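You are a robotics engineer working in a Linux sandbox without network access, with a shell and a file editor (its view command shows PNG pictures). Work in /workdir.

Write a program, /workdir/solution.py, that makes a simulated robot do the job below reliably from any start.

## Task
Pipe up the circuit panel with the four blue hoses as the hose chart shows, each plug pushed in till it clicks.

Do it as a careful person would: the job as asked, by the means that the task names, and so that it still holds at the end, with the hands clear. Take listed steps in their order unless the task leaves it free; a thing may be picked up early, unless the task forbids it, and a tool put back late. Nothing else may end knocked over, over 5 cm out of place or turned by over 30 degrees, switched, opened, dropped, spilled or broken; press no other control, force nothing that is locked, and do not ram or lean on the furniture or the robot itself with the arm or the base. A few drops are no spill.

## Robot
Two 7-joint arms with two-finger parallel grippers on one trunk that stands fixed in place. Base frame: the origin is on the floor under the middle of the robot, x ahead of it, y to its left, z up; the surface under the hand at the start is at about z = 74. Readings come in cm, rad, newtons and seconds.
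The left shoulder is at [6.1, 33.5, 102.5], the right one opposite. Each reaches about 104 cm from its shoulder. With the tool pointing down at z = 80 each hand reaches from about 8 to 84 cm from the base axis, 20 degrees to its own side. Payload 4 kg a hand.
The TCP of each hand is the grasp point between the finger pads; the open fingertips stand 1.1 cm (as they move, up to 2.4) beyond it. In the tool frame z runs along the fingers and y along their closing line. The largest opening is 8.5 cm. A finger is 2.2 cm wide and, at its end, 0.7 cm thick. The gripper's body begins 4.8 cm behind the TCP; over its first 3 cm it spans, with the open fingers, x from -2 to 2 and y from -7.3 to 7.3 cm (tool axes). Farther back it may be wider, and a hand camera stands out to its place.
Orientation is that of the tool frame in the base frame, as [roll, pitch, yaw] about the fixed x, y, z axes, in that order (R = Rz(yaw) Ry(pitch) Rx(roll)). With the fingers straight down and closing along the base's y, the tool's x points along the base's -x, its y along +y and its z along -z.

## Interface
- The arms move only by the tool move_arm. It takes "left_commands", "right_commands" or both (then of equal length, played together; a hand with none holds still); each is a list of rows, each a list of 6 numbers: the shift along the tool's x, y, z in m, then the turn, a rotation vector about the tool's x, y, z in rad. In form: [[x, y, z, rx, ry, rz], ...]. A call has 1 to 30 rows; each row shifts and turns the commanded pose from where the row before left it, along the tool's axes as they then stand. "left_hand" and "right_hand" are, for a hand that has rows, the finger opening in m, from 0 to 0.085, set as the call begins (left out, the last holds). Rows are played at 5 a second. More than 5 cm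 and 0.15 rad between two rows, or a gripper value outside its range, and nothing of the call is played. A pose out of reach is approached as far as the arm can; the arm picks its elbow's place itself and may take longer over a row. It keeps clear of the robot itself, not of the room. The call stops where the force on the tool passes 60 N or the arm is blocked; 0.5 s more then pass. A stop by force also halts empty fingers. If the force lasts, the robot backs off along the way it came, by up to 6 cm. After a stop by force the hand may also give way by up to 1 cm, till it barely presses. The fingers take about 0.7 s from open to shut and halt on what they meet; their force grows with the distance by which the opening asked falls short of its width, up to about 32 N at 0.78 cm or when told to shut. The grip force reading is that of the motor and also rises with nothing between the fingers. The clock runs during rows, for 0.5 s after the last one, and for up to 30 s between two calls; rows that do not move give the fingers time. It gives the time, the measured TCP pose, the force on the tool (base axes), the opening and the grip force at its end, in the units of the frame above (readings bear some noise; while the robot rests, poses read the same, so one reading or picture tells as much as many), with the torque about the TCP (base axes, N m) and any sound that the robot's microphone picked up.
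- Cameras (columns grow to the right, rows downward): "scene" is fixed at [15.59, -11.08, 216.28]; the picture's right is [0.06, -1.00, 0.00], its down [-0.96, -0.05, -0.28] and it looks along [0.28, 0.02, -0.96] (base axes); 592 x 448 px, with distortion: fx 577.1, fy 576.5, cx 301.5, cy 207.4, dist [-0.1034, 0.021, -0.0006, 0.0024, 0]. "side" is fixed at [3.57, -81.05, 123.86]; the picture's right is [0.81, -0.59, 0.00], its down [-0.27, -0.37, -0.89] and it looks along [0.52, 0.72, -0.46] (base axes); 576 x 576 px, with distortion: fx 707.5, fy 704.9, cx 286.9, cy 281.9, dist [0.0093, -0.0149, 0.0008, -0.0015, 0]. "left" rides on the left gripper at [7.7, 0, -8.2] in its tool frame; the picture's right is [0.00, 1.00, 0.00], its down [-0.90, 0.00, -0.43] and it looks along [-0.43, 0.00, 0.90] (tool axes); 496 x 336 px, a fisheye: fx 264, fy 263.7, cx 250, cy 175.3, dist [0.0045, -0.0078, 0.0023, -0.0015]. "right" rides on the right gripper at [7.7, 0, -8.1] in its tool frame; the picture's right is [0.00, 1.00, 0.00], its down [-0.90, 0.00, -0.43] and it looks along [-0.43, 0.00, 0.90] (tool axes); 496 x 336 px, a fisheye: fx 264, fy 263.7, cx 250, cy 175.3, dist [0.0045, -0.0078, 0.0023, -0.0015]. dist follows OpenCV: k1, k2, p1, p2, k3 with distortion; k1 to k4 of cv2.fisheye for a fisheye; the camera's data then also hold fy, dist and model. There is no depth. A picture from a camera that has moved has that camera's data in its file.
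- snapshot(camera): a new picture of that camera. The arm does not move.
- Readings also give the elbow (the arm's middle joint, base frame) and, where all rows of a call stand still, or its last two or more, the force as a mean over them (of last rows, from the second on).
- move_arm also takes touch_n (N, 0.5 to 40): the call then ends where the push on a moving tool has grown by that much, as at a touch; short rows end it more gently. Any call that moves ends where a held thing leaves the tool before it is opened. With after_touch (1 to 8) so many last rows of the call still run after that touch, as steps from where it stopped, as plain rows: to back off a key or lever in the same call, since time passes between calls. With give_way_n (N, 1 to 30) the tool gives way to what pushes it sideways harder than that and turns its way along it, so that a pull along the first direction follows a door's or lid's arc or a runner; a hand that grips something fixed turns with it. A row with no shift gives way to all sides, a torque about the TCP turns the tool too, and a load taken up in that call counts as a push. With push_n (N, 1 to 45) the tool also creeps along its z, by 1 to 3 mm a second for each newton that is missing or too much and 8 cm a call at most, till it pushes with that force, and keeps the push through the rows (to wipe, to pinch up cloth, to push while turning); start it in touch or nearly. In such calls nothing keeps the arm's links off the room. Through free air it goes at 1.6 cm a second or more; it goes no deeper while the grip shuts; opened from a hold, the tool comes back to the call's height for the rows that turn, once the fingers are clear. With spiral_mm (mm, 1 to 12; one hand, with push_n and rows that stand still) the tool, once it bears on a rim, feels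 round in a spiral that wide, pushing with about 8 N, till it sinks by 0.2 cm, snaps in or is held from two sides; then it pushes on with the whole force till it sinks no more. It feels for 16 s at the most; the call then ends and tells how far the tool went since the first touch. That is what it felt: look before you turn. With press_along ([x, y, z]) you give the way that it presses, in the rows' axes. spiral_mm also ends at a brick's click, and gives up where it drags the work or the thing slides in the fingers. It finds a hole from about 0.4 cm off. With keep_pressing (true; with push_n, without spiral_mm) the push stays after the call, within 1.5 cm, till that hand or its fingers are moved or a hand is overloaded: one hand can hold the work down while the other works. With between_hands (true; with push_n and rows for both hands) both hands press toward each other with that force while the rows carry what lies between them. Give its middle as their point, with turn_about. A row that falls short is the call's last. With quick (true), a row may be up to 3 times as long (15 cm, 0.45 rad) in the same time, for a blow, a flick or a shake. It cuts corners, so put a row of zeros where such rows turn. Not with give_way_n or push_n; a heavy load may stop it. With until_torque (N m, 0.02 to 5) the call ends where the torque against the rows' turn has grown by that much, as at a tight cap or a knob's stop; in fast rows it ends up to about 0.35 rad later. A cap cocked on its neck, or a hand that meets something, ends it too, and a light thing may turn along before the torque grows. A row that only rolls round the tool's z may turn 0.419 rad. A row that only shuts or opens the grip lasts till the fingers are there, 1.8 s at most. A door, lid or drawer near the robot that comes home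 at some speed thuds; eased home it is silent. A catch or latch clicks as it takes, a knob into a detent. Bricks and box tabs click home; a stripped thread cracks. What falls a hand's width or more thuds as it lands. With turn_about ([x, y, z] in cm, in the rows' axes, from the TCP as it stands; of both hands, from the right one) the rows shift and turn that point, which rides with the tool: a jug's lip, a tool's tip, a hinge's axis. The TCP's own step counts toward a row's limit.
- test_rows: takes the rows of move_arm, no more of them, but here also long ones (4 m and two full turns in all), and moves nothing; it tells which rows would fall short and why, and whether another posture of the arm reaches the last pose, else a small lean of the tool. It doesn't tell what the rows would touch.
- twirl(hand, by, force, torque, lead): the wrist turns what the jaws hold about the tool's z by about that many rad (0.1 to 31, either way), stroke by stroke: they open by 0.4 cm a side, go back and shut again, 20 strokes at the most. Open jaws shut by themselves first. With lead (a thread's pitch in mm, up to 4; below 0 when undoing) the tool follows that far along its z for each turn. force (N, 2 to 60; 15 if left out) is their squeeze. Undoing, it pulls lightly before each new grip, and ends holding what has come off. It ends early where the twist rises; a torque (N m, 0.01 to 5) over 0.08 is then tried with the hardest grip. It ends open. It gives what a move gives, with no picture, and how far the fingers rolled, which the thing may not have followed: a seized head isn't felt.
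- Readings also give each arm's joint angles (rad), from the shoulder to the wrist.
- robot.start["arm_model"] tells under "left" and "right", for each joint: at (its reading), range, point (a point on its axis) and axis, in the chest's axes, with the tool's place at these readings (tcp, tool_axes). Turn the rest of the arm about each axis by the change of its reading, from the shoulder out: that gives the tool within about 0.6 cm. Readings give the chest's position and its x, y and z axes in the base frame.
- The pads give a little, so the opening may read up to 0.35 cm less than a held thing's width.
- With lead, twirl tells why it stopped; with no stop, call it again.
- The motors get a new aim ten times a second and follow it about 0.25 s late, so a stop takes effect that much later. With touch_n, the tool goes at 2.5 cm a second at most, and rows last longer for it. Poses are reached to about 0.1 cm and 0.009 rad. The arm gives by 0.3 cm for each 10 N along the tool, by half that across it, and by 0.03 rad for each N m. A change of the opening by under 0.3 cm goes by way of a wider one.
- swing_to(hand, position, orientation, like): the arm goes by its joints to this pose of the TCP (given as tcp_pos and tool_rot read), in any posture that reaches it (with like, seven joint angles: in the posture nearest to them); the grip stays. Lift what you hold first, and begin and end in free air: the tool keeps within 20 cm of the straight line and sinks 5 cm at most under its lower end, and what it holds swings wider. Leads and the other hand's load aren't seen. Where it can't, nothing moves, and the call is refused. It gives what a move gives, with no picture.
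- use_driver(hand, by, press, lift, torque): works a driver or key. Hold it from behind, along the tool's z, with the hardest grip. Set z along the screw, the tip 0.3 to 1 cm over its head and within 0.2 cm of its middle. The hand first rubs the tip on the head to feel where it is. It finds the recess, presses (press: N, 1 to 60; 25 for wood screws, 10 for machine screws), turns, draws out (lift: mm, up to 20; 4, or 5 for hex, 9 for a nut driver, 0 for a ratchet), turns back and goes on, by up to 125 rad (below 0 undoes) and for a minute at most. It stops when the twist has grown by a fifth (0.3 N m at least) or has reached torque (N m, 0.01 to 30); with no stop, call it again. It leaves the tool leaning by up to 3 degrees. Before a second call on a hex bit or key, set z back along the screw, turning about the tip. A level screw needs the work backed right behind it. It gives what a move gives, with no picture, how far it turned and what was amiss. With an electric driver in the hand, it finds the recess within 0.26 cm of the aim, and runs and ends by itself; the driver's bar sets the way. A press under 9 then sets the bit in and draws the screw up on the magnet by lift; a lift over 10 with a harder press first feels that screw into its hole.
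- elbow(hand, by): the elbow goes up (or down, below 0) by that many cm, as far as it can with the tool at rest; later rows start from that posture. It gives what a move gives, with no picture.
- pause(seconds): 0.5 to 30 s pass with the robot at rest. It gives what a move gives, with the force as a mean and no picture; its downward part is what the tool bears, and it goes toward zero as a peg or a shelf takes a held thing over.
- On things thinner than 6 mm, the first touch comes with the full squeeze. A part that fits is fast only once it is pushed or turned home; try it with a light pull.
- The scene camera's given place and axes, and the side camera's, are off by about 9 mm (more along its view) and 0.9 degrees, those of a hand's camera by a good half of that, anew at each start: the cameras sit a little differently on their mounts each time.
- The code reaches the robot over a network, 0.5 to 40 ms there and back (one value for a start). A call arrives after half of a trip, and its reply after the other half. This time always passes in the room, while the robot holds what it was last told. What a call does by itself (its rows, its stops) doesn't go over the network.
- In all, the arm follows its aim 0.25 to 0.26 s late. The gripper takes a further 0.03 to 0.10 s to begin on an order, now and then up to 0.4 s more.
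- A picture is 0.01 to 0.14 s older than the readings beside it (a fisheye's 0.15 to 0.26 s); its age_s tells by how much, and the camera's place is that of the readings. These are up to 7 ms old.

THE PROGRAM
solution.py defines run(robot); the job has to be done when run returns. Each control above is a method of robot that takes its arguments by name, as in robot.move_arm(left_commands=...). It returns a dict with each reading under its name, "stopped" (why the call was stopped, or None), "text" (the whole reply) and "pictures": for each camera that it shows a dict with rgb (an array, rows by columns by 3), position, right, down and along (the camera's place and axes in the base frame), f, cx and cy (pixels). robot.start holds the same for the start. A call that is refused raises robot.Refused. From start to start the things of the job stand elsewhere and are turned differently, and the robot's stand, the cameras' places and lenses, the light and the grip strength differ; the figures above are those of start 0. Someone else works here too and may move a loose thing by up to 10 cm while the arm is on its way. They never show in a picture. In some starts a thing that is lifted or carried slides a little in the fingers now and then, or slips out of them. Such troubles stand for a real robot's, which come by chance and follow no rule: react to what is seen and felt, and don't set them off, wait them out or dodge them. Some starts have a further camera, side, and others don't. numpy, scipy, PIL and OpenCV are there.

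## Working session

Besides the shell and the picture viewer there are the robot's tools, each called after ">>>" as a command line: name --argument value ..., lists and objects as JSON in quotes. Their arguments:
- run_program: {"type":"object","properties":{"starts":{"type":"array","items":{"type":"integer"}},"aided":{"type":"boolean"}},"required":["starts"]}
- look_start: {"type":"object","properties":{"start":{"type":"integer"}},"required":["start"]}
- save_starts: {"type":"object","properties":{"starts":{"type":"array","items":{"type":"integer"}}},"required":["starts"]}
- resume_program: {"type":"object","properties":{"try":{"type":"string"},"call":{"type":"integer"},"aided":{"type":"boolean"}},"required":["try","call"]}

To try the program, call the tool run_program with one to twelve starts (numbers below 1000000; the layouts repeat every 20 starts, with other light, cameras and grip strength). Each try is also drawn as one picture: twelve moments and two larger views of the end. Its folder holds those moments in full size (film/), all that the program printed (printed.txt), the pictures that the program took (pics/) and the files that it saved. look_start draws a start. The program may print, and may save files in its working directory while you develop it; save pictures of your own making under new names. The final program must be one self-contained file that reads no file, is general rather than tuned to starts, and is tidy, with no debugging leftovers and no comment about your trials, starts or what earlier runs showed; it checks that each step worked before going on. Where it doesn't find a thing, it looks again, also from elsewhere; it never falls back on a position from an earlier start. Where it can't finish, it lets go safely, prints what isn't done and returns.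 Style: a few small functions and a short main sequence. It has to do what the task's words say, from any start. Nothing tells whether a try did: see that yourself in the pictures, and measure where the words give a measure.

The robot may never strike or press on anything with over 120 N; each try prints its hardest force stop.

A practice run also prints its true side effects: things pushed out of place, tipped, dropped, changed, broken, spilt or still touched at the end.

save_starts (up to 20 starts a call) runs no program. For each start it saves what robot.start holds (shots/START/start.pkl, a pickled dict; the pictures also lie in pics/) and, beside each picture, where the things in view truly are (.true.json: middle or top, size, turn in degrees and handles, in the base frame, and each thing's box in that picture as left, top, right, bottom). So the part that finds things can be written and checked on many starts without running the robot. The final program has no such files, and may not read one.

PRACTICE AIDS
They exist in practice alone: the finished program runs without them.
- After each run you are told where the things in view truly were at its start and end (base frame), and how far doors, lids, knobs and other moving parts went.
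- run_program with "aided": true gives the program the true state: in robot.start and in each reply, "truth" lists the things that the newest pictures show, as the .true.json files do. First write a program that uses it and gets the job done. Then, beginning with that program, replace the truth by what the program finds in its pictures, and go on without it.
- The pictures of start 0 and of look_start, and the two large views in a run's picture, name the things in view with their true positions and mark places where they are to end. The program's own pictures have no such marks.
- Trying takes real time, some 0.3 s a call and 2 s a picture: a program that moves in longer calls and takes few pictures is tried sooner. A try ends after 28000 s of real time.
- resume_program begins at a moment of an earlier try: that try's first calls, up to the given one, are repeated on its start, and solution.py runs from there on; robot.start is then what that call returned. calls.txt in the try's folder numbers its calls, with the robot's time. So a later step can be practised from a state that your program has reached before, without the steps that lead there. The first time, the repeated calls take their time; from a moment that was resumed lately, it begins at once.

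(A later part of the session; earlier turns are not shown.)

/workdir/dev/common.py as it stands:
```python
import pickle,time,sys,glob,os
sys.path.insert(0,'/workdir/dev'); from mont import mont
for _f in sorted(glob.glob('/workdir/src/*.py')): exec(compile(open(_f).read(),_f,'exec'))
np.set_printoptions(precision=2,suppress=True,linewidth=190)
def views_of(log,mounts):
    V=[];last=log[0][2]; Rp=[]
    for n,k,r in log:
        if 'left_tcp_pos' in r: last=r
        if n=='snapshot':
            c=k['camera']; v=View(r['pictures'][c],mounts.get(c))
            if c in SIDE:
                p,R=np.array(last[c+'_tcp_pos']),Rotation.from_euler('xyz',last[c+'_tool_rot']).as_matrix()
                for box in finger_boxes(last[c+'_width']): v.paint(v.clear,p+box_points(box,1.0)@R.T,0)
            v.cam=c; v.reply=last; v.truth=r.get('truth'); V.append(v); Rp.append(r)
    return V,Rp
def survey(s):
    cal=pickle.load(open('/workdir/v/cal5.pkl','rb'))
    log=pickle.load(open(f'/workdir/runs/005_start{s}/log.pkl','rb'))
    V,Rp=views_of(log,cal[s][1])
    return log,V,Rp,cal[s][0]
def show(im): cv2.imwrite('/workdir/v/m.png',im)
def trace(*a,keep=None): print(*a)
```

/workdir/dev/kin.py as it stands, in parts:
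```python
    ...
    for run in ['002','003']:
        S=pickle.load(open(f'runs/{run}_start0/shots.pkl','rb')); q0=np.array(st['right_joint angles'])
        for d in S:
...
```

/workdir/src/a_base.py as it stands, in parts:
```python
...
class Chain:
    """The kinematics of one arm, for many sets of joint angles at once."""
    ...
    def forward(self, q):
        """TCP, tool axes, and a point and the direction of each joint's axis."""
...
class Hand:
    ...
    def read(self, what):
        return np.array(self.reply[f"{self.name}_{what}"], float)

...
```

View /workdir/runs/006_start1/film.png

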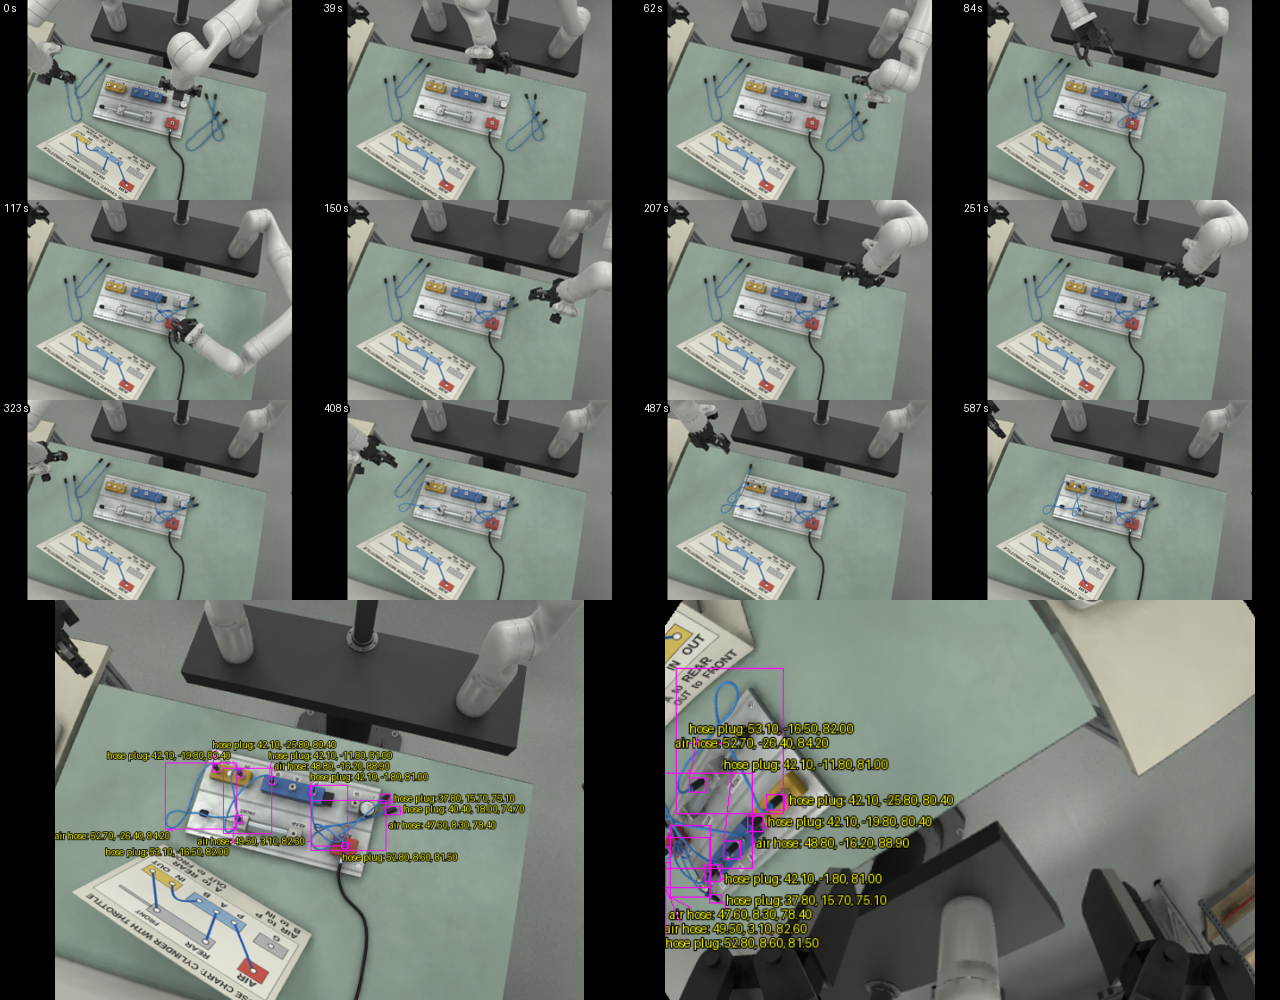

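```bash
cd /workdir && for s in 9 16; do echo == $s; grep -v ratings runs/006_start$s/trace.txt | grep -v -E "^#[0-9]+ t=[0-9]+ r=[0-9]+ (down|check|shut|choices|carried)" | sed -E 's/ r=[0-9]+//; s/stopped in row.*//' | cut -c1-190; done
```

```text
== 9
#9 t=21 panel [42.1  13.2  73.93 -0.09] [34] [-0.21  0.5  -0.74 -0.   -0.   -0.01]
#11 t=27 chart [69.2  6.6 -2.3] [('AIR', 'P'), ('B', 'IN'), ('REAR', 'A'), ('FRONT', 'OUT')]
#17 t=44 survey left [] [(2, 3), (0, 1)] [ 34.58  45.73  74.58 195.56   0.  ] [ 35.44  41.66  74.58 190.89   0.  ] [ 37.14  51.88  74.58 160.79   0.  ] [ 37.42  55.25  74.58 164.83   0.  ]
#17 t=44 plan 1 P 0.95 75.0 38 True [-0.    0.28  0.34  1.78 -0.05  1.36  0.17]
#28 t=68 pushed [-0.01 -0.03 -0.15] ['heard: snap'] 4.3 1.22 [-0.5  0.   1.3] 
#38 t=91 survey left ['P'] [(1, 'P'), (0, 2)] [ 37.45  55.19  74.58 154.46   0.  ] [ 33.97  47.11  74.58 153.32   0.  ] [ 36.03  47.6   74.58 123.44   0.  ]
#38 t=91 plan 1 AIR inf
#38 t=91 lay out inf None
#38 t=91 TROUBLE the plug cannot be taken where it lies
#44 t=110 survey left ['P'] [(1, 'P'), (0, 2)] [ 37.4   55.23  74.58 154.11   0.  ] [ 33.95  47.14  74.58 153.67   0.  ] [ 36.01  47.66  74.58 123.76   0.  ]
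#44 t=110 plan 1 AIR inf
#44 t=110 lay out inf None
#44 t=110 TROUBLE the plug cannot be taken where it lies
#50 t=129 survey left ['P'] [(1, 'P'), (0, 2)] [ 37.42  55.19  74.58 154.36   0.  ] [ 33.95  47.12  74.58 153.75   0.  ] [ 36.04  47.61  74.58 123.93   0.  ]
#50 t=129 plan 1 AIR inf
#50 t=129 lay out inf None
#50 t=129 TROUBLE the plug cannot be taken where it lies
#56 t=148 survey left ['P'] [(1, 'P'), (0, 2)] [ 37.4   55.2   74.58 154.45   0.  ] [ 33.95  47.13  74.58 153.55   0.  ] [ 36.    47.64  74.58 122.13   0.  ]
#56 t=148 plan 1 AIR inf
#56 t=148 lay out inf None
#56 t=148 TROUBLE the plug cannot be taken where it lies
#62 t=166 survey left ['P'] [(1, 'P'), (0, 2)] [ 37.42  55.16  74.58 154.59   0.  ] [ 33.95  47.11  74.58 153.58   0.  ] [ 35.99  47.6   74.58 123.51   0.  ]
#62 t=166 plan 1 AIR inf
#62 t=166 lay out inf None
#62 t=166 TROUBLE the plug cannot be taken where it lies
#68 t=185 survey left ['P'] [(1, 'P'), (0, 2)] [ 37.46  55.19  74.58 154.24   0.  ] [ 33.98  47.13  74.58 153.2    0.  ] [ 36.04  47.61  74.58 123.13   0.  ]
#68 t=185 plan 0 A 0.63 60.0 38 True [ 0.29  0.54  1.13  1.67 -0.24  1.32  1.32]
#76 t=204    > move_arm 
#77 t=204 TROUBLE the plug was lost or caught on the way
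#86 t=226 survey left ['P'] [(1, 'P'), (0, 2)] [ 37.6   53.16  74.58 146.59   0.  ] [ 33.96  47.1   74.58 153.66   0.  ] [ 36.    47.63  74.58 123.27   0.  ]
#86 t=226 plan 0 A 1.14 60.0 38 True [ 0.37  0.49  1.11  1.72 -0.19  1.27  1.35]
#97 t=250 pushed [ 0.06 -0.03 -0.12] ['heard: snap'] 4.0 1.28 [0.6 0.  0.8] 
#107 t=274 survey left ['A', 'P'] [(1, 'A'), (0, 'P')] [ 33.77  46.57  74.58 127.91   0.  ] [ 35.72  46.21  74.58 100.13   0.  ]
#107 t=274 plan 1 REAR inf
#107 t=274 lay out inf None
#107 t=274 TROUBLE the plug cannot be taken where it lies
#113 t=293 survey left ['A', 'P'] [(1, 'P'), (0, 'A')] [35.71 46.21 74.58 99.91  0.  ] [ 33.8   46.53  74.58 127.29   0.  ]
#113 t=293 plan 0 REAR inf
#113 t=293 lay out inf None
#113 t=293 TROUBLE the plug cannot be taken where it lies
#119 t=312 survey left ['A', 'P'] [(1, 'A'), (0, 'P')] [ 33.79  46.54  74.58 127.8    0.  ] [35.73 46.23 74.58 98.8   0.  ]
#119 t=312 plan 1 REAR inf
#119 t=312 lay out inf None
#119 t=312 TROUBLE the plug cannot be taken where it lies
#125 t=331 survey left ['A', 'P'] [(1, 'P'), (0, 'A')] [ 35.77  46.18  74.58 100.82   0.  ] [ 33.81  46.55  74.58 127.97   0.  ]
#125 t=331 plan 0 REAR inf
#125 t=331 lay out inf None
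#125 t=331 TROUBLE the plug cannot be taken where it lies
#131 t=343 swing_to REFUSED it found no way there; nothing moved
#132 t=343 swing_to REFUSED it found no way there; nothing moved
#133 t=343 swing_to REFUSED it found no way there; nothing moved
#134 t=343 swing_to REFUSED it found no way there; nothing moved
#138 t=358 panel [42.13 13.25 73.96 -0.63] [34 15] [ 0.38 -0.17  0.64 -0.01 -0.01  0.02]
#144 t=377 survey right ['A', 'P'] [('A', 'P'), (1, 2), (0, 3)] [ 41.21 -20.64  74.61 148.71   0.  ] [ 33.34 -21.53  74.61 214.38   0.  ] [ 30.65 -17.52  74.61 214.04   0.  ] [ 43.7  -16.58 
#144 t=377 plan 1 OUT 1.25 -60.0 38 True [ 0.41  0.26 -0.04  1.8   0.05  1.34  0.13]
#155 t=402 pushed [ 0.21  0.04 -0.12] ['heard: snap'] 4.4 1.31 [0.7 0.  0.6] 
#165 t=425 survey right ['A', 'OUT', 'P'] [('A', 'P'), (2, 'OUT'), (0, 1)] [ 43.69 -16.52  74.61 148.93   0.  ] [ 41.24 -20.65  74.61 148.8    0.  ] [ 30.35 -16.91  74.61 193.74   0.  ]
#165 t=425 plan 2 FRONT 2.24 105.0 35 False [ 1.48  0.57  1.49  1.85 -0.49  1.53 -2.74]
#176 t=454 pushed [ 0.07 -0.03 -0.07] ['heard: snap'] 4.0 1.2 [0.8 0.  0.5] 
#186 t=478 survey right ['A', 'FRONT', 'OUT', 'P'] [('FRONT', 'OUT'), ('A', 'P'), (0, 1)] [ 41.26 -20.66  74.61 149.28   0.  ] [ 43.69 -16.53  74.61 148.78   0.  ]
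#186 t=478 plan 0 B 6.65 0.0 38 True [ 0.63  0.41  0.64  1.66 -0.38  1.4  -0.42]
#186 t=478 lay out 0.42 [ 38.73 -22.72  74.61 180.     0.  ]
#206 t=518 survey right ['A', 'FRONT', 'OUT', 'P'] [('FRONT', 'OUT'), ('A', 'P'), (0, 1)] [ 43.37 -15.64  74.61 131.69   0.  ] [ 38.34 -22.62  74.61 154.86   0.  ]
#206 t=518 plan 0 B 6.09 0.0 38 True [ 0.71  0.44  0.7   1.62 -0.49  1.38 -0.74]
#206 t=518 lay out 0.26 [ 47.8  -16.82  74.61 180.     0.  ]
#226 t=561 survey right ['A', 'FRONT', 'OUT', 'P'] [('FRONT', 'OUT'), (0, 1)] [ 43.   -21.56  74.61 172.06   0.  ] [ 47.62 -16.66  74.61 178.77   0.  ]
#226 t=561 plan 0 B 5.9 0.0 38 True [ 0.3   0.44  0.12  1.53 -0.13  1.43 -0.28]
#226 t=561 lay out 0.21 [ 41.7  -25.75  74.61 180.     0.  ]
#246 t=602 survey right ['A', 'FRONT', 'OUT', 'P'] [('FRONT', 'OUT'), ('A', 'P'), (0, 1)] [ 45.06 -13.51  74.61 136.92   0.  ] [ 41.52 -25.82  74.61 178.93   0.  ]
#246 t=602 plan 0 IN 5.35 -60.0 45 False [ 0.5   0.46  0.33  1.51 -0.36  1.36  2.31]
#257 t=629 pushed [ 0.09 -0.    0.12] ['heard: snap'] 3.7 1.25 [-0.7  0.1 -0.1] 
#262 t=634 swing_to REFUSED it found no way there; nothing moved
#268 t=656 survey right ['A', 'FRONT', 'IN', 'OUT', 'P'] [('FRONT', 'OUT'), ('A', 'P'), (0, 'IN')] [ 40.7  -26.47  74.61 243.48   0.  ]
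#268 t=656 plan 0 B 4.94 0.0 38 True [ 1.    0.4   0.91  1.74 -0.1   1.3   1.03]
#279 t=681 pushed [-0.09 -0.03 -0.08] ['heard: snap'] 4.0 1.2 [ 2.   0.5 -0.5] 
#289 t=705 survey right ['A', 'B', 'FRONT', 'IN', 'OUT', 'P'] [('FRONT', 'OUT'), ('B', 'IN'), ('A', 'P')]
== 16
#9 t=22 panel [42.08 -1.72 74.   -0.03] [34] [-0.28  0.46 -0.3   0.01  0.   -0.01]
#11 t=28 chart [ 69.88 -10.5   -7.6 ] [('AIR', 'P'), ('REAR', 'A'), ('B', 'IN'), ('FRONT', 'OUT')]
#17 t=50 survey left [] [(2, 3), (0, 1)] [ 42.41  37.28  74.65 183.19   0.  ] [ 42.61  32.5   74.65 182.2    0.  ] [ 32.4   29.12  74.65 179.4    0.  ] [ 32.31  24.35  74.65 178.71   0.  ] [
#17 t=50 plan 0 AIR 0.3 75.0 38 True [ 0.3   0.45  0.61  1.59 -0.19  1.44  0.28]
#28 t=75 pushed [ 0.04 -0.13 -0.27] ['heard: snap'] 4.0 1.28 [ 0.3 -0.8  0.1] 
#38 t=97 survey left ['AIR'] [(1, 2), (0, 'AIR')] [ 42.89  30.72  74.65 144.51   0.  ] [ 32.4   29.18  74.65 179.06   0.  ] [ 32.27  24.4   74.65 179.49   0.  ] [ 30.26 -23.07  74.65 208.23 
#38 t=97 plan 0 P 2.46 45.0 30 True [ 0.84  0.54  1.05  1.63 -0.27  1.43  0.87]
#49 t=122 pushed [ 0.03 -0.1  -0.21] ['heard: snap'] 3.6 1.18 [0.6 0.4 1.2] 
#59 t=145 survey left ['AIR', 'P'] [('AIR', 'P'), (0, 1)] [ 32.8   29.16  74.65 182.49   0.  ] [ 32.35  24.37  74.65 178.61   0.  ] [ 30.4  -23.18  74.65 208.2    0.  ]
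#59 t=145 plan 0 A 0.72 45.0 38 True [-0.02  0.21 -0.14  1.87 -0.01  1.33 -0.15]
#70 t=168 pushed [ 0.01 -0.13 -0.27] ['heard: snap'] 4.1 1.3 [ 0.  -0.3  0.3] 
#80 t=191 survey left ['A', 'AIR', 'P'] [('AIR', 'P'), (0, 'A')] [ 33.78  20.05  74.67 147.66 -15.95] [ 30.39 -23.19  74.65 208.27   0.  ]
#80 t=191 plan 0 REAR 3.27 -120.0 45 False [ 1.15  0.35  0.92  1.8  -0.19  1.38 -2.74]
#85 t=208    > move_arm 
#85 t=208 TROUBLE something lies under the fingers
#94 t=233 survey left ['A', 'AIR', 'P'] [('AIR', 'P'), (0, 'A')] [ 34.04  20.24  74.8  146.24 -19.73] [ 30.39 -23.15  74.65 208.75   0.  ]
#94 t=233 plan 0 REAR 2.56 -120.0 38 True [ 0.2   0.28 -0.33  1.77  0.11  1.37  0.02]
#105 t=255 pushed [-0.14  0.5  -0.03] [] 3.6 1.19 [0.  2.4 1.9] 
#106 t=255 TROUBLE the plug did not click
#118 t=286 survey left ['A', 'AIR', 'P'] [('AIR', 'P'), (0, 'A')] [ 34.7   19.77  74.67 116.49 -14.1 ]
#118 t=286 plan 0 REAR inf
#118 t=286 lay out inf None
#118 t=286 TROUBLE the plug cannot be taken where it lies
#124 t=308 survey left ['A', 'AIR', 'P'] [('AIR', 'P'), (0, 'A')] [ 34.68  19.85  74.66 116.37 -14.37] [ 30.44 -23.08  74.65 208.91   0.  ]
#124 t=308 plan 0 REAR inf
#124 t=308 lay out inf None
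#124 t=308 TROUBLE the plug cannot be taken where it lies
#130 t=330 survey left ['A', 'AIR', 'P'] [('AIR', 'P'), (0, 'A')] [ 34.66  19.85  74.67 115.79 -12.91] [ 30.3  -23.23  74.65 209.17   0.  ]
#130 t=330 plan 0 REAR 7.63 45.0 30 True [ 1.32  0.34  1.    1.82 -0.1   1.31  0.84]
#141 t=369 pushed [-0.13 -0.05  0.31] [] 17.7 1.2 [-3.3 -6.2  8. ] None
#142 t=369 TROUBLE the plug did not click
#145 t=377    > move_arm 
#156 t=405 panel [42.07 -1.72 73.99 -0.2 ] [34 16] [ 0.2  -0.18  0.22 -0.01 -0.    0.  ]
#162 t=423 survey right ['A', 'AIR', 'P'] [('AIR', 'P'), (2, 3), (0, 1)] [ 40.88 -41.57  74.64 205.06   0.  ] [ 42.98 -45.87  74.64 205.79   0.  ] [ 32.79 -27.76  74.64 208.58   0.  ] [ 30.5
#162 t=423 plan 1 OUT 0.73 -75.0 38 True [ 0.33  0.5   0.82  1.58 -0.15  1.38  0.94]
#173 t=449 pushed [ 0.11 -0.04 -0.28] ['heard: snap'] 4.4 1.28 [ 1.3 -2.3  0. ] 
#183 t=471 survey right ['A', 'AIR', 'OUT', 'P'] [('A', 'P'), (1, 2), (0, 'OUT')] [ 40.33 -39.91  74.64 237.32   0.  ] [ 32.78 -27.69  74.64 207.81   0.  ] [ 30.53 -23.49  74.64 208.81   0. 
#183 t=471 plan 0 FRONT 1.62 120.0 45 False [ 0.04  0.27  0.03  1.78  0.22  1.24 -2.24]
#194 t=500 pushed [ 0.12 -0.06 -0.22] ['heard: snap'] 4.2 1.21 [-0.4  0.4  0. ] 
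#204 t=523 survey right ['A', 'AIR', 'FRONT', 'OUT', 'P'] [('FRONT', 'OUT'), ('AIR', 'P'), (0, 1)] [ 32.75 -27.74  74.64 208.13   0.  ] [ 30.51 -23.53  74.64 208.93   0.  ]
#204 t=523 plan 0 B inf
#204 t=523 lay out 1.4 [ 32.96 -31.69  74.64 180.     0.  ]
#224 t=563 survey right ['A', 'AIR', 'FRONT', 'OUT', 'P'] [('FRONT', 'OUT'), ('AIR', 'P'), (0, 1)] [ 32.68 -31.69  74.64 194.91   0.  ] [ 30.46 -23.71  74.64 194.5    0.  ]
#224 t=563 plan 0 B 7.11 120.0 45 False [ 0.66  0.22  0.68  1.9  -0.06  1.32 -2.83]
#224 t=563 lay out 1.19 [ 32.95 -34.69  74.64 180.     0.  ]
#235 t=586    > move_arm 
#244 t=614 survey right ['A', 'AIR', 'FRONT', 'OUT', 'P'] [('FRONT', 'OUT'), ('A', 'AIR'), (0, 1)] [ 32.72 -34.57  74.64 206.89   0.  ] [ 30.41 -23.67  74.64 195.38   0.  ]
#244 t=614 plan 0 B 6.85 135.0 55 False [ 0.6   0.2   0.63  1.92  0.01  1.29 -2.64]
#244 t=614 lay out 1.18 [ 32.94 -37.69  74.64 180.     0.  ]
#264 t=661 survey right ['A', 'AIR', 'FRONT', 'OUT', 'P'] [('FRONT', 'OUT'), ('AIR', 'P'), (0, 1)] [ 32.58 -37.68  74.64 215.25   0.  ] [ 30.37 -23.58  74.64 196.47   0.  ]
#264 t=661 plan 0 B 6.84 135.0 55 False [ 0.53  0.17  0.6   1.95  0.07  1.25 -2.48]
#264 t=661 lay out 1.14 [ 32.93 -40.69  74.64 180.     0.  ]
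#284 t=710 survey right ['A', 'AIR', 'FRONT', 'OUT', 'P'] [('FRONT', 'OUT'), ('AIR', 'P'), (0, 1)] [ 35.87 -42.03  74.64 240.97   0.  ] [ 30.45 -23.42  74.64 197.2    0.  ]
#284 t=710 plan 0 B 6.94 135.0 45 False [ 0.13  0.16  0.19  1.93  0.22  1.18 -2.11]
#295 t=739 pushed [ 0.06 -0.03 -0.22] ['heard: snap'] 4.0 1.16 [ 1.3  0.  -0.4] 
#305 t=763 survey right ['A', 'AIR', 'B', 'FRONT', 'OUT', 'P'] [('AIR', 'P'), (0, 'FRONT')] [ 28.94 -21.47  75.03 218.75 -29.13]
#305 t=763 TROUBLE no plug for B - IN is in sight
#311 t=786 survey right ['A', 'AIR', 'B', 'FRONT', 'OUT', 'P'] [('AIR', 'P'), (0, 'FRONT')] [ 28.97 -21.49  74.98 219.45 -28.03]
```

View /workdir/runs/006_start9/film.png

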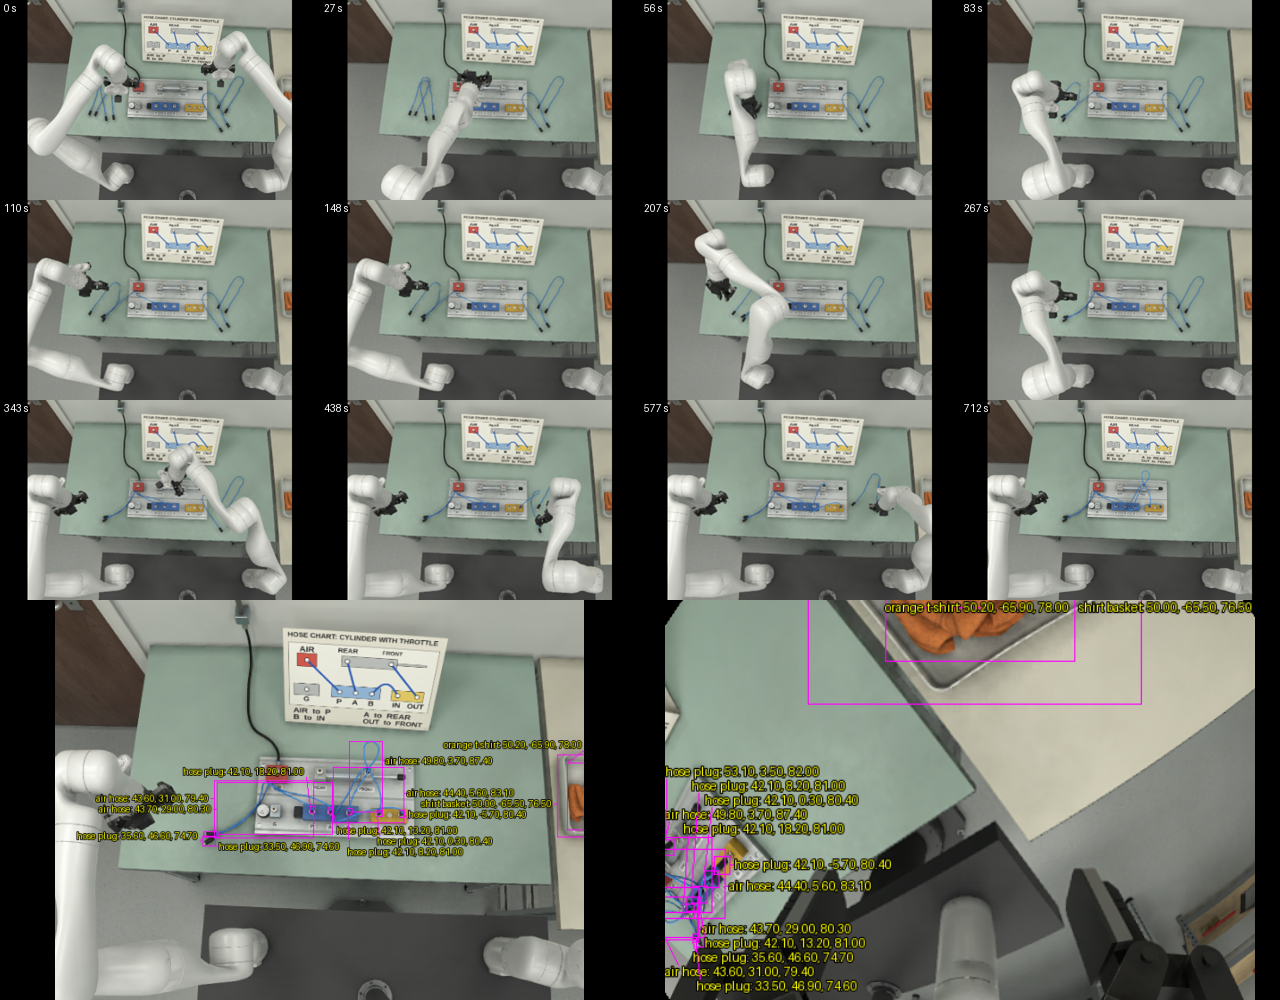

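View /workdir/runs/006_start16/film.png

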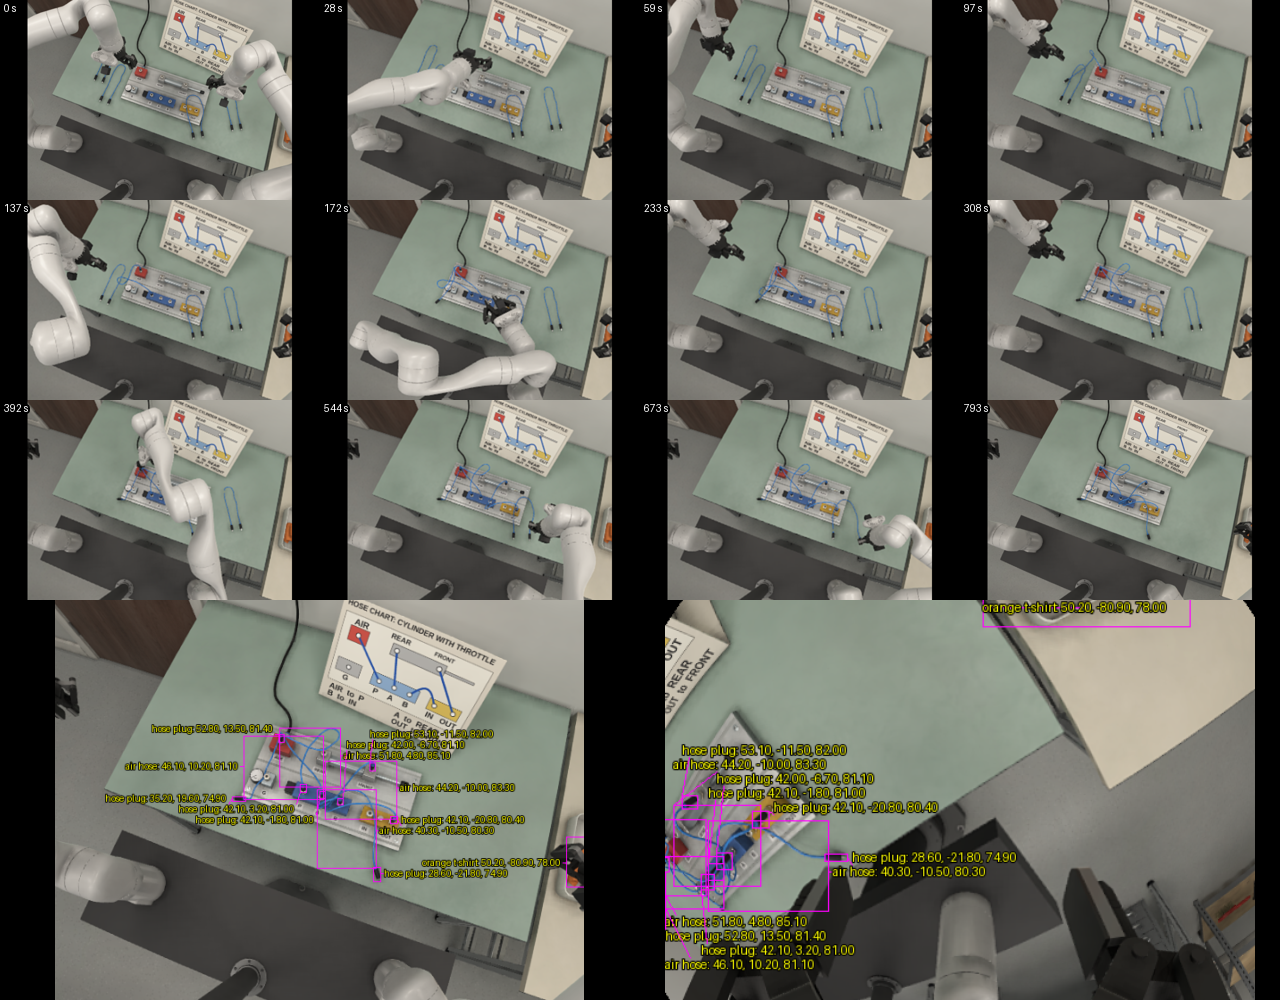

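```bash
cd /workdir && cat > dev/t13.py <<'EOF'
exec(open('/workdir/dev/common.py').read())
st=pickle.load(open('shots/0/start.pkl','rb'))
print(np.array(st['arm_model']['left']['range']))
def load(d):
    return pickle.load(open(d+'/log.pkl','rb')),pickle.load(open(d+'/kept.pkl','rb'))
for s in (0,1,9,16):
    log,kept=load(f'runs/006_start{s}')
    print('start',s)
    for i,tag,k in kept:
        if tag!='carried': continue
        out=[]
        last=None
        for j in range(i-3,min(i+4,len(log))):
            n,kw,r=log[j]
            if 'left_tcp_pos' in r: last=r
            if n=='snapshot' and last is not None:
                c=kw['camera']; p=np.array(last[c+'_tcp_pos']); R=Rotation.from_euler('xyz',last[c+'_tool_rot']).as_matrix()
                T=[t for t in r.get('truth',[]) if 'plug' in t['name']]
                if not T: continue
                key='middle' if 'middle' in T[0] else list(T[0].keys())[1]
                P=np.array([t[key] for t in T],float); loc=(P-p)@R; loc=loc[np.linalg.norm(loc-k['middle'],axis=1).argmin()]
                d=loc-(k['middle']+0.5*k['tip_way']); tw=k['tip_way']
                out.append('[%5.2f %5.2f %5.2f]'%(d@tw,d[1],d@np.cross(tw,[0,1,0])))
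        print(i,np.round(k['tip_way'],2),*out)
print(T[0])
EOF
python dev/t13.py
```

```text
[[-3.05  3.05]
 [-2.2   2.2 ]
 [-3.05  3.05]
 [ 0.03  2.53]
 [-3.05  3.05]
 [-2.04  2.04]
 [-3.05  3.05]]
start 0
27 [-0.79 -0.    0.62] [-0.11  0.03  0.09] [-0.18 -0.04  0.11] [-0.31  0.02  0.11]
48 [-1. -0. -0.] [-0.07 -0.00 -0.02] [-0.13 -0.04  0.02]
68 [ 0.71 -0.    0.71] [-0.05 -0.02  0.02] [-0.09 -0.02 -0.05] [-0.08  0.05 -0.06]
89 [-0.79 -0.    0.62] [-0.15  0.01  0.08] [-0.09 -0.03  0.09] [-0.10  0.01  0.11]
110 [-1. -0. -0.] [-0.08  0.01 -0.02] [-0.07 -0.01  0.02]
130 [-1. -0. -0.] [-0.10  0.05  0.08] [-0.07  0.01  0.01]
150 [ 0.82 -0.    0.57] [-0.06 -0.04  0.02] [-0.05  0.00 -0.02] [-0.03 -0.01 -0.01]
179 [-0.79 -0.    0.62] [ 0.06 -0.02  0.08] [ 0.01 -0.05  0.01] [-0.12  0.02  0.14]
200 [ 0.71 -0.    0.71] [-0.06  0.02  0.02] [ 0.00  0.04  0.01] [-0.02  0.02 -0.00]
221 [-1. -0. -0.] [-0.05 -0.02  0.08] [-0.04 -0.01  0.01]
241 [-1. -0. -0.] [ 0.01 -0.04 -0.02] [-0.03 -0.04  0.07]
261 [-1. -0. -0.] [-0.03 -0.01  0.08] [-0.04 -0.01  0.04]
281 [-1. -0. -0.] [-0.03  0.02  0.08] [-0.02 -0.01  0.04]
301 [-0.79 -0.    0.62] [ 0.02  0.01 -0.02] [ 0.03 -0.01  0.04] [-0.03  0.00  0.10]
322 [-0.79 -0.    0.62] [-0.00  0.01  0.08] [-0.00 -0.01  0.01] [-0.10 -0.01  0.03]
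start 1
28 [-0.79 -0.    0.62] [-0.09 -0.01  0.02] [-0.10  0.04  0.03] [-0.09 -0.03  0.00]
49 [-0.79 -0.    0.62] [-0.10 -0.03  0.20] [-0.09  0.04  0.21] [-0.16 -0.01  0.22]
115 [-0.79 -0.    0.62] [-0.12 -0.02  0.08] [-0.08  0.05  0.09] [-0.12  0.04  0.09]
136 [-0.79 -0.    0.62] [-0.05 -0.01 -0.02] [-0.01  0.02 -0.06] [ 0.04 -0.03  0.04]
157 [-0.79 -0.    0.62] [-0.04 -0.02  0.08] [-0.04  0.03  0.05] [-0.04 -0.00  0.07]
192 [ 1. -0. -0.] [-0.03  0.00 -0.08] [-0.04 -0.03 -0.17]
212 [-0.79 -0.    0.62] [ 0.03  0.02 -0.02] [ 0.03  0.01  0.06] [ 0.02  0.02  0.00]
start 9
26 [-0.79 -0.    0.62] [-0.13  0.03  0.02] [-0.06  0.05  0.10] [-0.05 -0.00  0.05]
77 [-0.79 -0.    0.62] [ 0.01 -0.02  0.02] [ 5.21  1.62 -12.73]
95 [-0.79 -0.    0.62] [-0.01  0.03  0.12] [ 0.02 -0.03  0.06] [-0.01 -0.01  0.11]
153 [-0.79 -0.    0.62] [ 0.02 -0.00 -0.01] [ 0.04  0.02  0.03] [ 0.01 -0.01  0.11]
174 [ 0.82 -0.    0.57] [ 0.01 -0.07  0.01] [ 0.05  0.03  0.01] [ 0.06 -0.02  0.02]
195 [-1. -0. -0.] [-0.05 -0.02  0.09] [-0.07 -0.01  0.33]
215 [-1. -0. -0.] [ 0.04 -0.02  0.08] [ 0.07 -0.04  0.07]
235 [-1. -0. -0.] [ 0.01 -0.02  0.09] [-0.09 -0.00  0.11]
255 [ 0.71 -0.    0.71] [ 0.16 -0.05 -0.09] [ 0.19 -0.04 -0.12] [ 0.20  0.04 -0.10]
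277 [-0.79 -0.    0.62] [ 0.00 -0.05 -0.01] [ 0.05  0.03  0.04] [ 0.08  0.00 -0.01]
start 16
26 [-0.79 -0.    0.62] [-0.01 -0.04  0.05] [-0.05  0.04  0.03] [-0.06 -0.00  0.06]
47 [-0.87 -0.    0.5 ] [-0.03 -0.00 -0.05] [-0.02  0.01 -0.01] [-0.02  0.01  0.07]
68 [-0.79 -0.    0.62] [ 0.01  0.03  0.05] [ 0.03 -0.01  0.01] [-0.01  0.01  0.11]
103 [-0.79 -0.    0.62] [-0.12  0.01  0.42] [-0.09 -0.05  0.47] [-0.13  0.04  0.47]
139 [-0.87 -0.    0.5 ] [-0.29 -0.03  0.16] [-0.25 -0.02  0.07] [-0.24 -0.02  0.12]
171 [-0.79 -0.    0.62] [-0.13  0.06 -0.04] [-0.12  0.03  0.02] [-0.13  0.02  0.04]
192 [ 0.71 -0.    0.71] [-0.01  0.01  0.04] [ 0.00 -0.05  0.04] [-0.03  0.01 -0.07]
213 [-1. -0. -0.] [-0.05  0.04 -0.04] [-0.03 -0.03  0.04]
233 [ 1. -0. -0.] [-0.10 -0.01  0.04] [-0.13 -0.01  0.06]
253 [-1. -0. -0.] [ 0.02 -0.01 -0.04] [-0.01  0.03  0.01]
273 [-1. -0. -0.] [-0.02 -0.01 -0.04] [ 0.01 -0.02 -0.03]
293 [ 0.71 -0.    0.71] [-0.10 -0.04  0.04] [-0.09  0.06 -0.07] [-0.13  0.01 -0.01]
{'name': 'hose plug', 'centre': [52.8, 13.5, 81.4], 'size': [1.3, 1.3, 3.6], 'yaw': -16.0, 'tilt': 1, 'foot_top_z': [79.6, 83.2]}
```

```bash
cd /workdir && cat > dev/snaps.py <<'EOF'
# usage: snaps.py cols scale run:call run:call ...   (first snapshot at or after call)
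import sys,pickle,cv2,numpy as np
cols=int(sys.argv[1]); sc=float(sys.argv[2]); ims=[]; cache={}
for a in sys.argv[3:]:
    d,cs=a.split(':')
    if d not in cache: cache={d:pickle.load(open(f'/workdir/runs/{d}/log.pkl','rb'))}
    log=cache[d]
    for c in cs.split(','):
        j=next(j for j in range(int(c),len(log)) if log[j][0]=='snapshot')
        im=np.ascontiguousarray(log[j][2]['pictures'][log[j][1]['camera']]['rgb'][...,::-1])
        im=cv2.resize(im,(int(496*sc),int(336*sc)),interpolation=cv2.INTER_CUBIC if sc>1 else cv2.INTER_AREA); cv2.putText(im,f'{d[-7:]}:{j}',(4,14),0,0.45,(0,0,255),1); ims.append(im)
while len(ims)%cols: ims.append(np.zeros_like(ims[0]))
cv2.imwrite('/workdir/v/m.png',np.vstack([np.hstack(ims[i:i+cols]) for i in range(0,len(ims),cols)]))
EOF
python dev/snaps.py 3 1 006_start16:98,103,106,134,139,142 006_start0:317,322,325; tail -12 runs/006_start0/trace.txt | cut -c1-250
```

```text
#313 t=696 r=941 ratings {(0, 4): 0.22, (1, 2): 0.14, (1, 6): 0.07, (1, 7): 0.04, (2, 6): 0.12, (2, 7): -0.01, (3, 5): 0.08, (6, 7): 0.02}
#313 t=696 r=941 survey right ['A', 'AIR', 'FRONT', 'IN', 'OUT', 'P', 'REAR'] [('FRONT', 'OUT'), ('AIR', 'P'), ('A', 'REAR'), (0, 'IN')] [ 48.66 -46.6   74.62 250.9    0.  ]
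#313 t=696 r=941 choices [(0.0, 0, 'IN', 'B')]
#313 t=696 r=942 plan 0 B 6.83 -15.0 38 True [ 0.66  0.75  1.42  1.59 -0.51  1.33  2.01]
#316 t=706 r=949 check [-0.    0.01  0.   -0.05  0.  ] 1.12
#318 t=709 r=951 down [ 0.11  0.01 -0.06] None [-0.8  1.   1.6]
#319 t=710 r=952 shut 1.27 [ 0.1 -0.8  0.4] [-0.04 -0.1   0.  ]
#322 t=716 r=966 carried None 1.27 [-0.7  0.3  0.2] [-0.08  0.06 -0.02] [ 1.78  2.    2.19  2.3  -1.63  1.41  0.11]
#324 t=730 r=981 pushed [ 0.14 -0.04  1.48] [] 12.5 1.27 [ 0.9 -0.8  0.3] None
#325 t=730 r=982 TROUBLE the plug did not click
#337 t=764 r=1027 ratings {(0, 4): 0.22, (1, 2): 0.13, (1, 6): 0.06, (1, 7): 0.11, (2, 6): 0.12, (2, 7): 0.06, (3, 5): 0.01, (6, 7): 0.09}
#337 t=764 r=1027 survey right ['A', 'AIR', 'FRONT', 'IN', 'OUT', 'P', 'REAR'] [('FRONT', 'OUT'), ('AIR', 'P'), ('A', 'REAR'), (0, 'IN')] [ 48.15 -46.34  74.62 261.91   0.  ]
```

View /workdir/v/m.png

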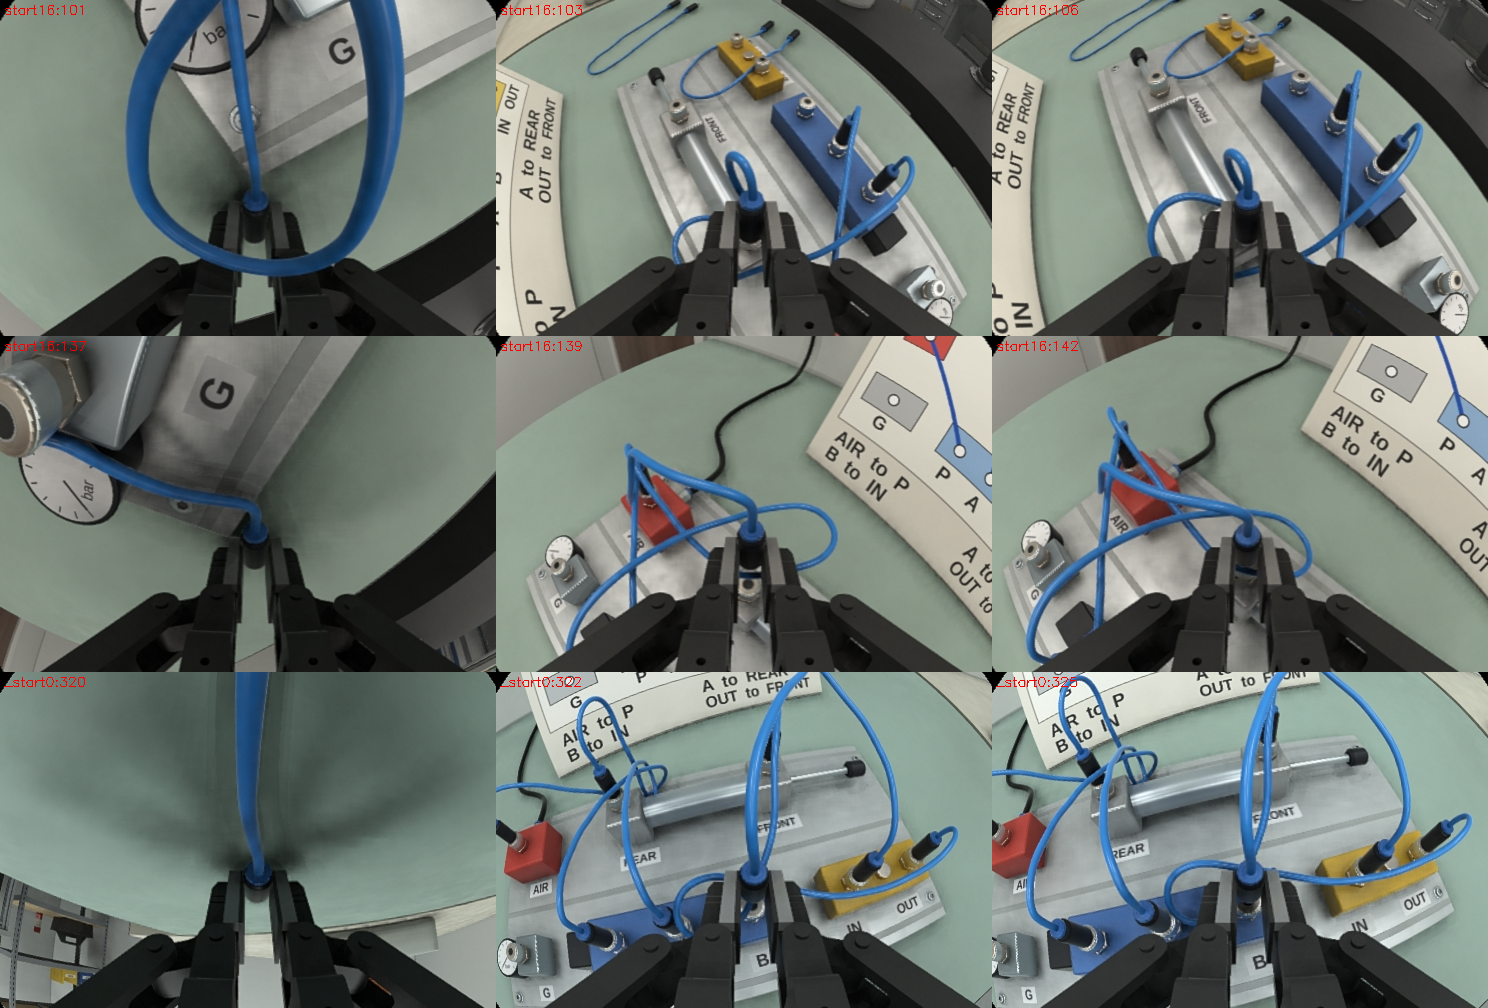

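```bash
cd /workdir
cat > dev/t14.py <<'EOF'
exec(open('/workdir/dev/common.py').read())
crops=[]
for s in (0,1,9,16):
    log=pickle.load(open(f'runs/006_start{s}/log.pkl','rb')); kept=pickle.load(open(f'runs/006_start{s}/kept.pkl','rb'))
    for i,tag,k in kept:
        if tag!='carried' or abs(k['tip_way'][2])<0.1: continue
        c=log[i][1]['camera']; r=log[i-1][2]; q=np.array(r[c+'_joint angles']); ch=Chain(log[0][2],c)
        tcp,tool,pts,ax=ch.forward(q[None])
        if q[1]>1.2 or pts[0,5,0]<24: print(s,i,c,q,'elbow',pts[0,3],'wrist',pts[0,5])
        if k['tip_way'][0]<0:
            im=log[i][2]['pictures'][c]['rgb'][165:275,215:285,::-1]; im=cv2.resize(im,None,fx=2,fy=2,interpolation=cv2.INTER_CUBIC); cv2.putText(im,f'{s}:{i}',(2,12),0,0.45,(0,0,255),1); crops.append(im)
while len(crops)%8: crops.append(crops[0]*0)
show(np.vstack([np.hstack(crops[i:i+8]) for i in range(0,len(crops),8)]))
print(ch.point)
EOF
python dev/t14.py
```

```text
0 68 left [-0.57  1.2  -1.4   2.13  2.08  0.73  2.  ] elbow [ 38.18  55.09 118.21] wrist [ 40.77  25.31 108.45]
0 179 right [ 1.35  1.53  1.62  1.57 -0.64  1.42 -1.39] elbow [ 16.55   7.73 103.6 ] wrist [ 47.16   0.63 104.38]
0 322 right [ 1.78  2.    2.19  2.3  -1.63  1.41  0.11] elbow [-0.27  4.51 84.43] wrist [ 21.54  -4.81 105.05]
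1 28 left [ 1.4   0.95  0.28  1.42  0.61  1.28 -2.31] elbow [ 12.27  -0.69 126.87] wrist [ 23.57 -20.4  105.14]
1 49 left [-0.43  1.34 -1.21  1.22  0.28  1.28  1.67] elbow [ 42.61  51.09 112.67] wrist [ 65.93  31.25 105.48]
1 115 right [ 1.6   1.31  1.4   1.92 -0.44  1.   -1.45] elbow [  5.86   7.86 112.67] wrist [ 35.12  -0.07 104.32]
1 136 right [ 1.52  1.65  1.82  1.62 -0.89  1.29 -0.99] elbow [ 9.45  8.78 98.4 ] wrist [ 39.95   6.41 105.67]
9 95 left [ 1.78  1.66  1.79  1.75 -0.81  1.36 -1.09] elbow [-1.6  -8.2  98.28] wrist [ 29.13  -9.67 104.73]
9 277 right [ 1.65  0.79  0.46  1.95  1.23  0.6  -2.44] elbow [  4.22  -3.06 131.98] wrist [ 15.82   8.42 105.1 ]
16 26 left [ 1.31  1.22  1.06  1.26 -0.11  1.34 -1.82] elbow [ 17.2   -5.07 116.49] wrist [ 45.85 -12.07 105.57]
16 47 left [ 1.61  1.02  0.58  1.58  0.51  1.15 -2.29] elbow [  5.32  -3.05 124.17] wrist [ 21.4  -17.31 101.21]
16 68 left [ 1.42  0.94  0.31  1.43  0.59  1.27 -2.29] elbow [ 11.55  -0.74 127.01] wrist [ 23.45 -20.29 105.44]
16 139 left [ 1.56  1.22  0.99  1.36  0.14  1.05 -1.82] elbow [  7.35  -6.68 116.44] wrist [ 32.78 -18.62 102.3 ]
16 171 right [ 1.64  1.39  1.47  1.78 -0.51  1.18 -1.44] elbow [  4.43   8.5  109.38] wrist [ 35.25   4.61 104.52]
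[[  6.   -33.    89.64]
 [  5.7  -33.44 102.48]
 [ 15.   -40.58 119.96]
 [ 24.35 -46.75 137.78]
 [ 39.65 -33.03 134.27]
 [ 47.58 -26.27 132.32]
 [ 47.58 -26.25 115.57]]
```

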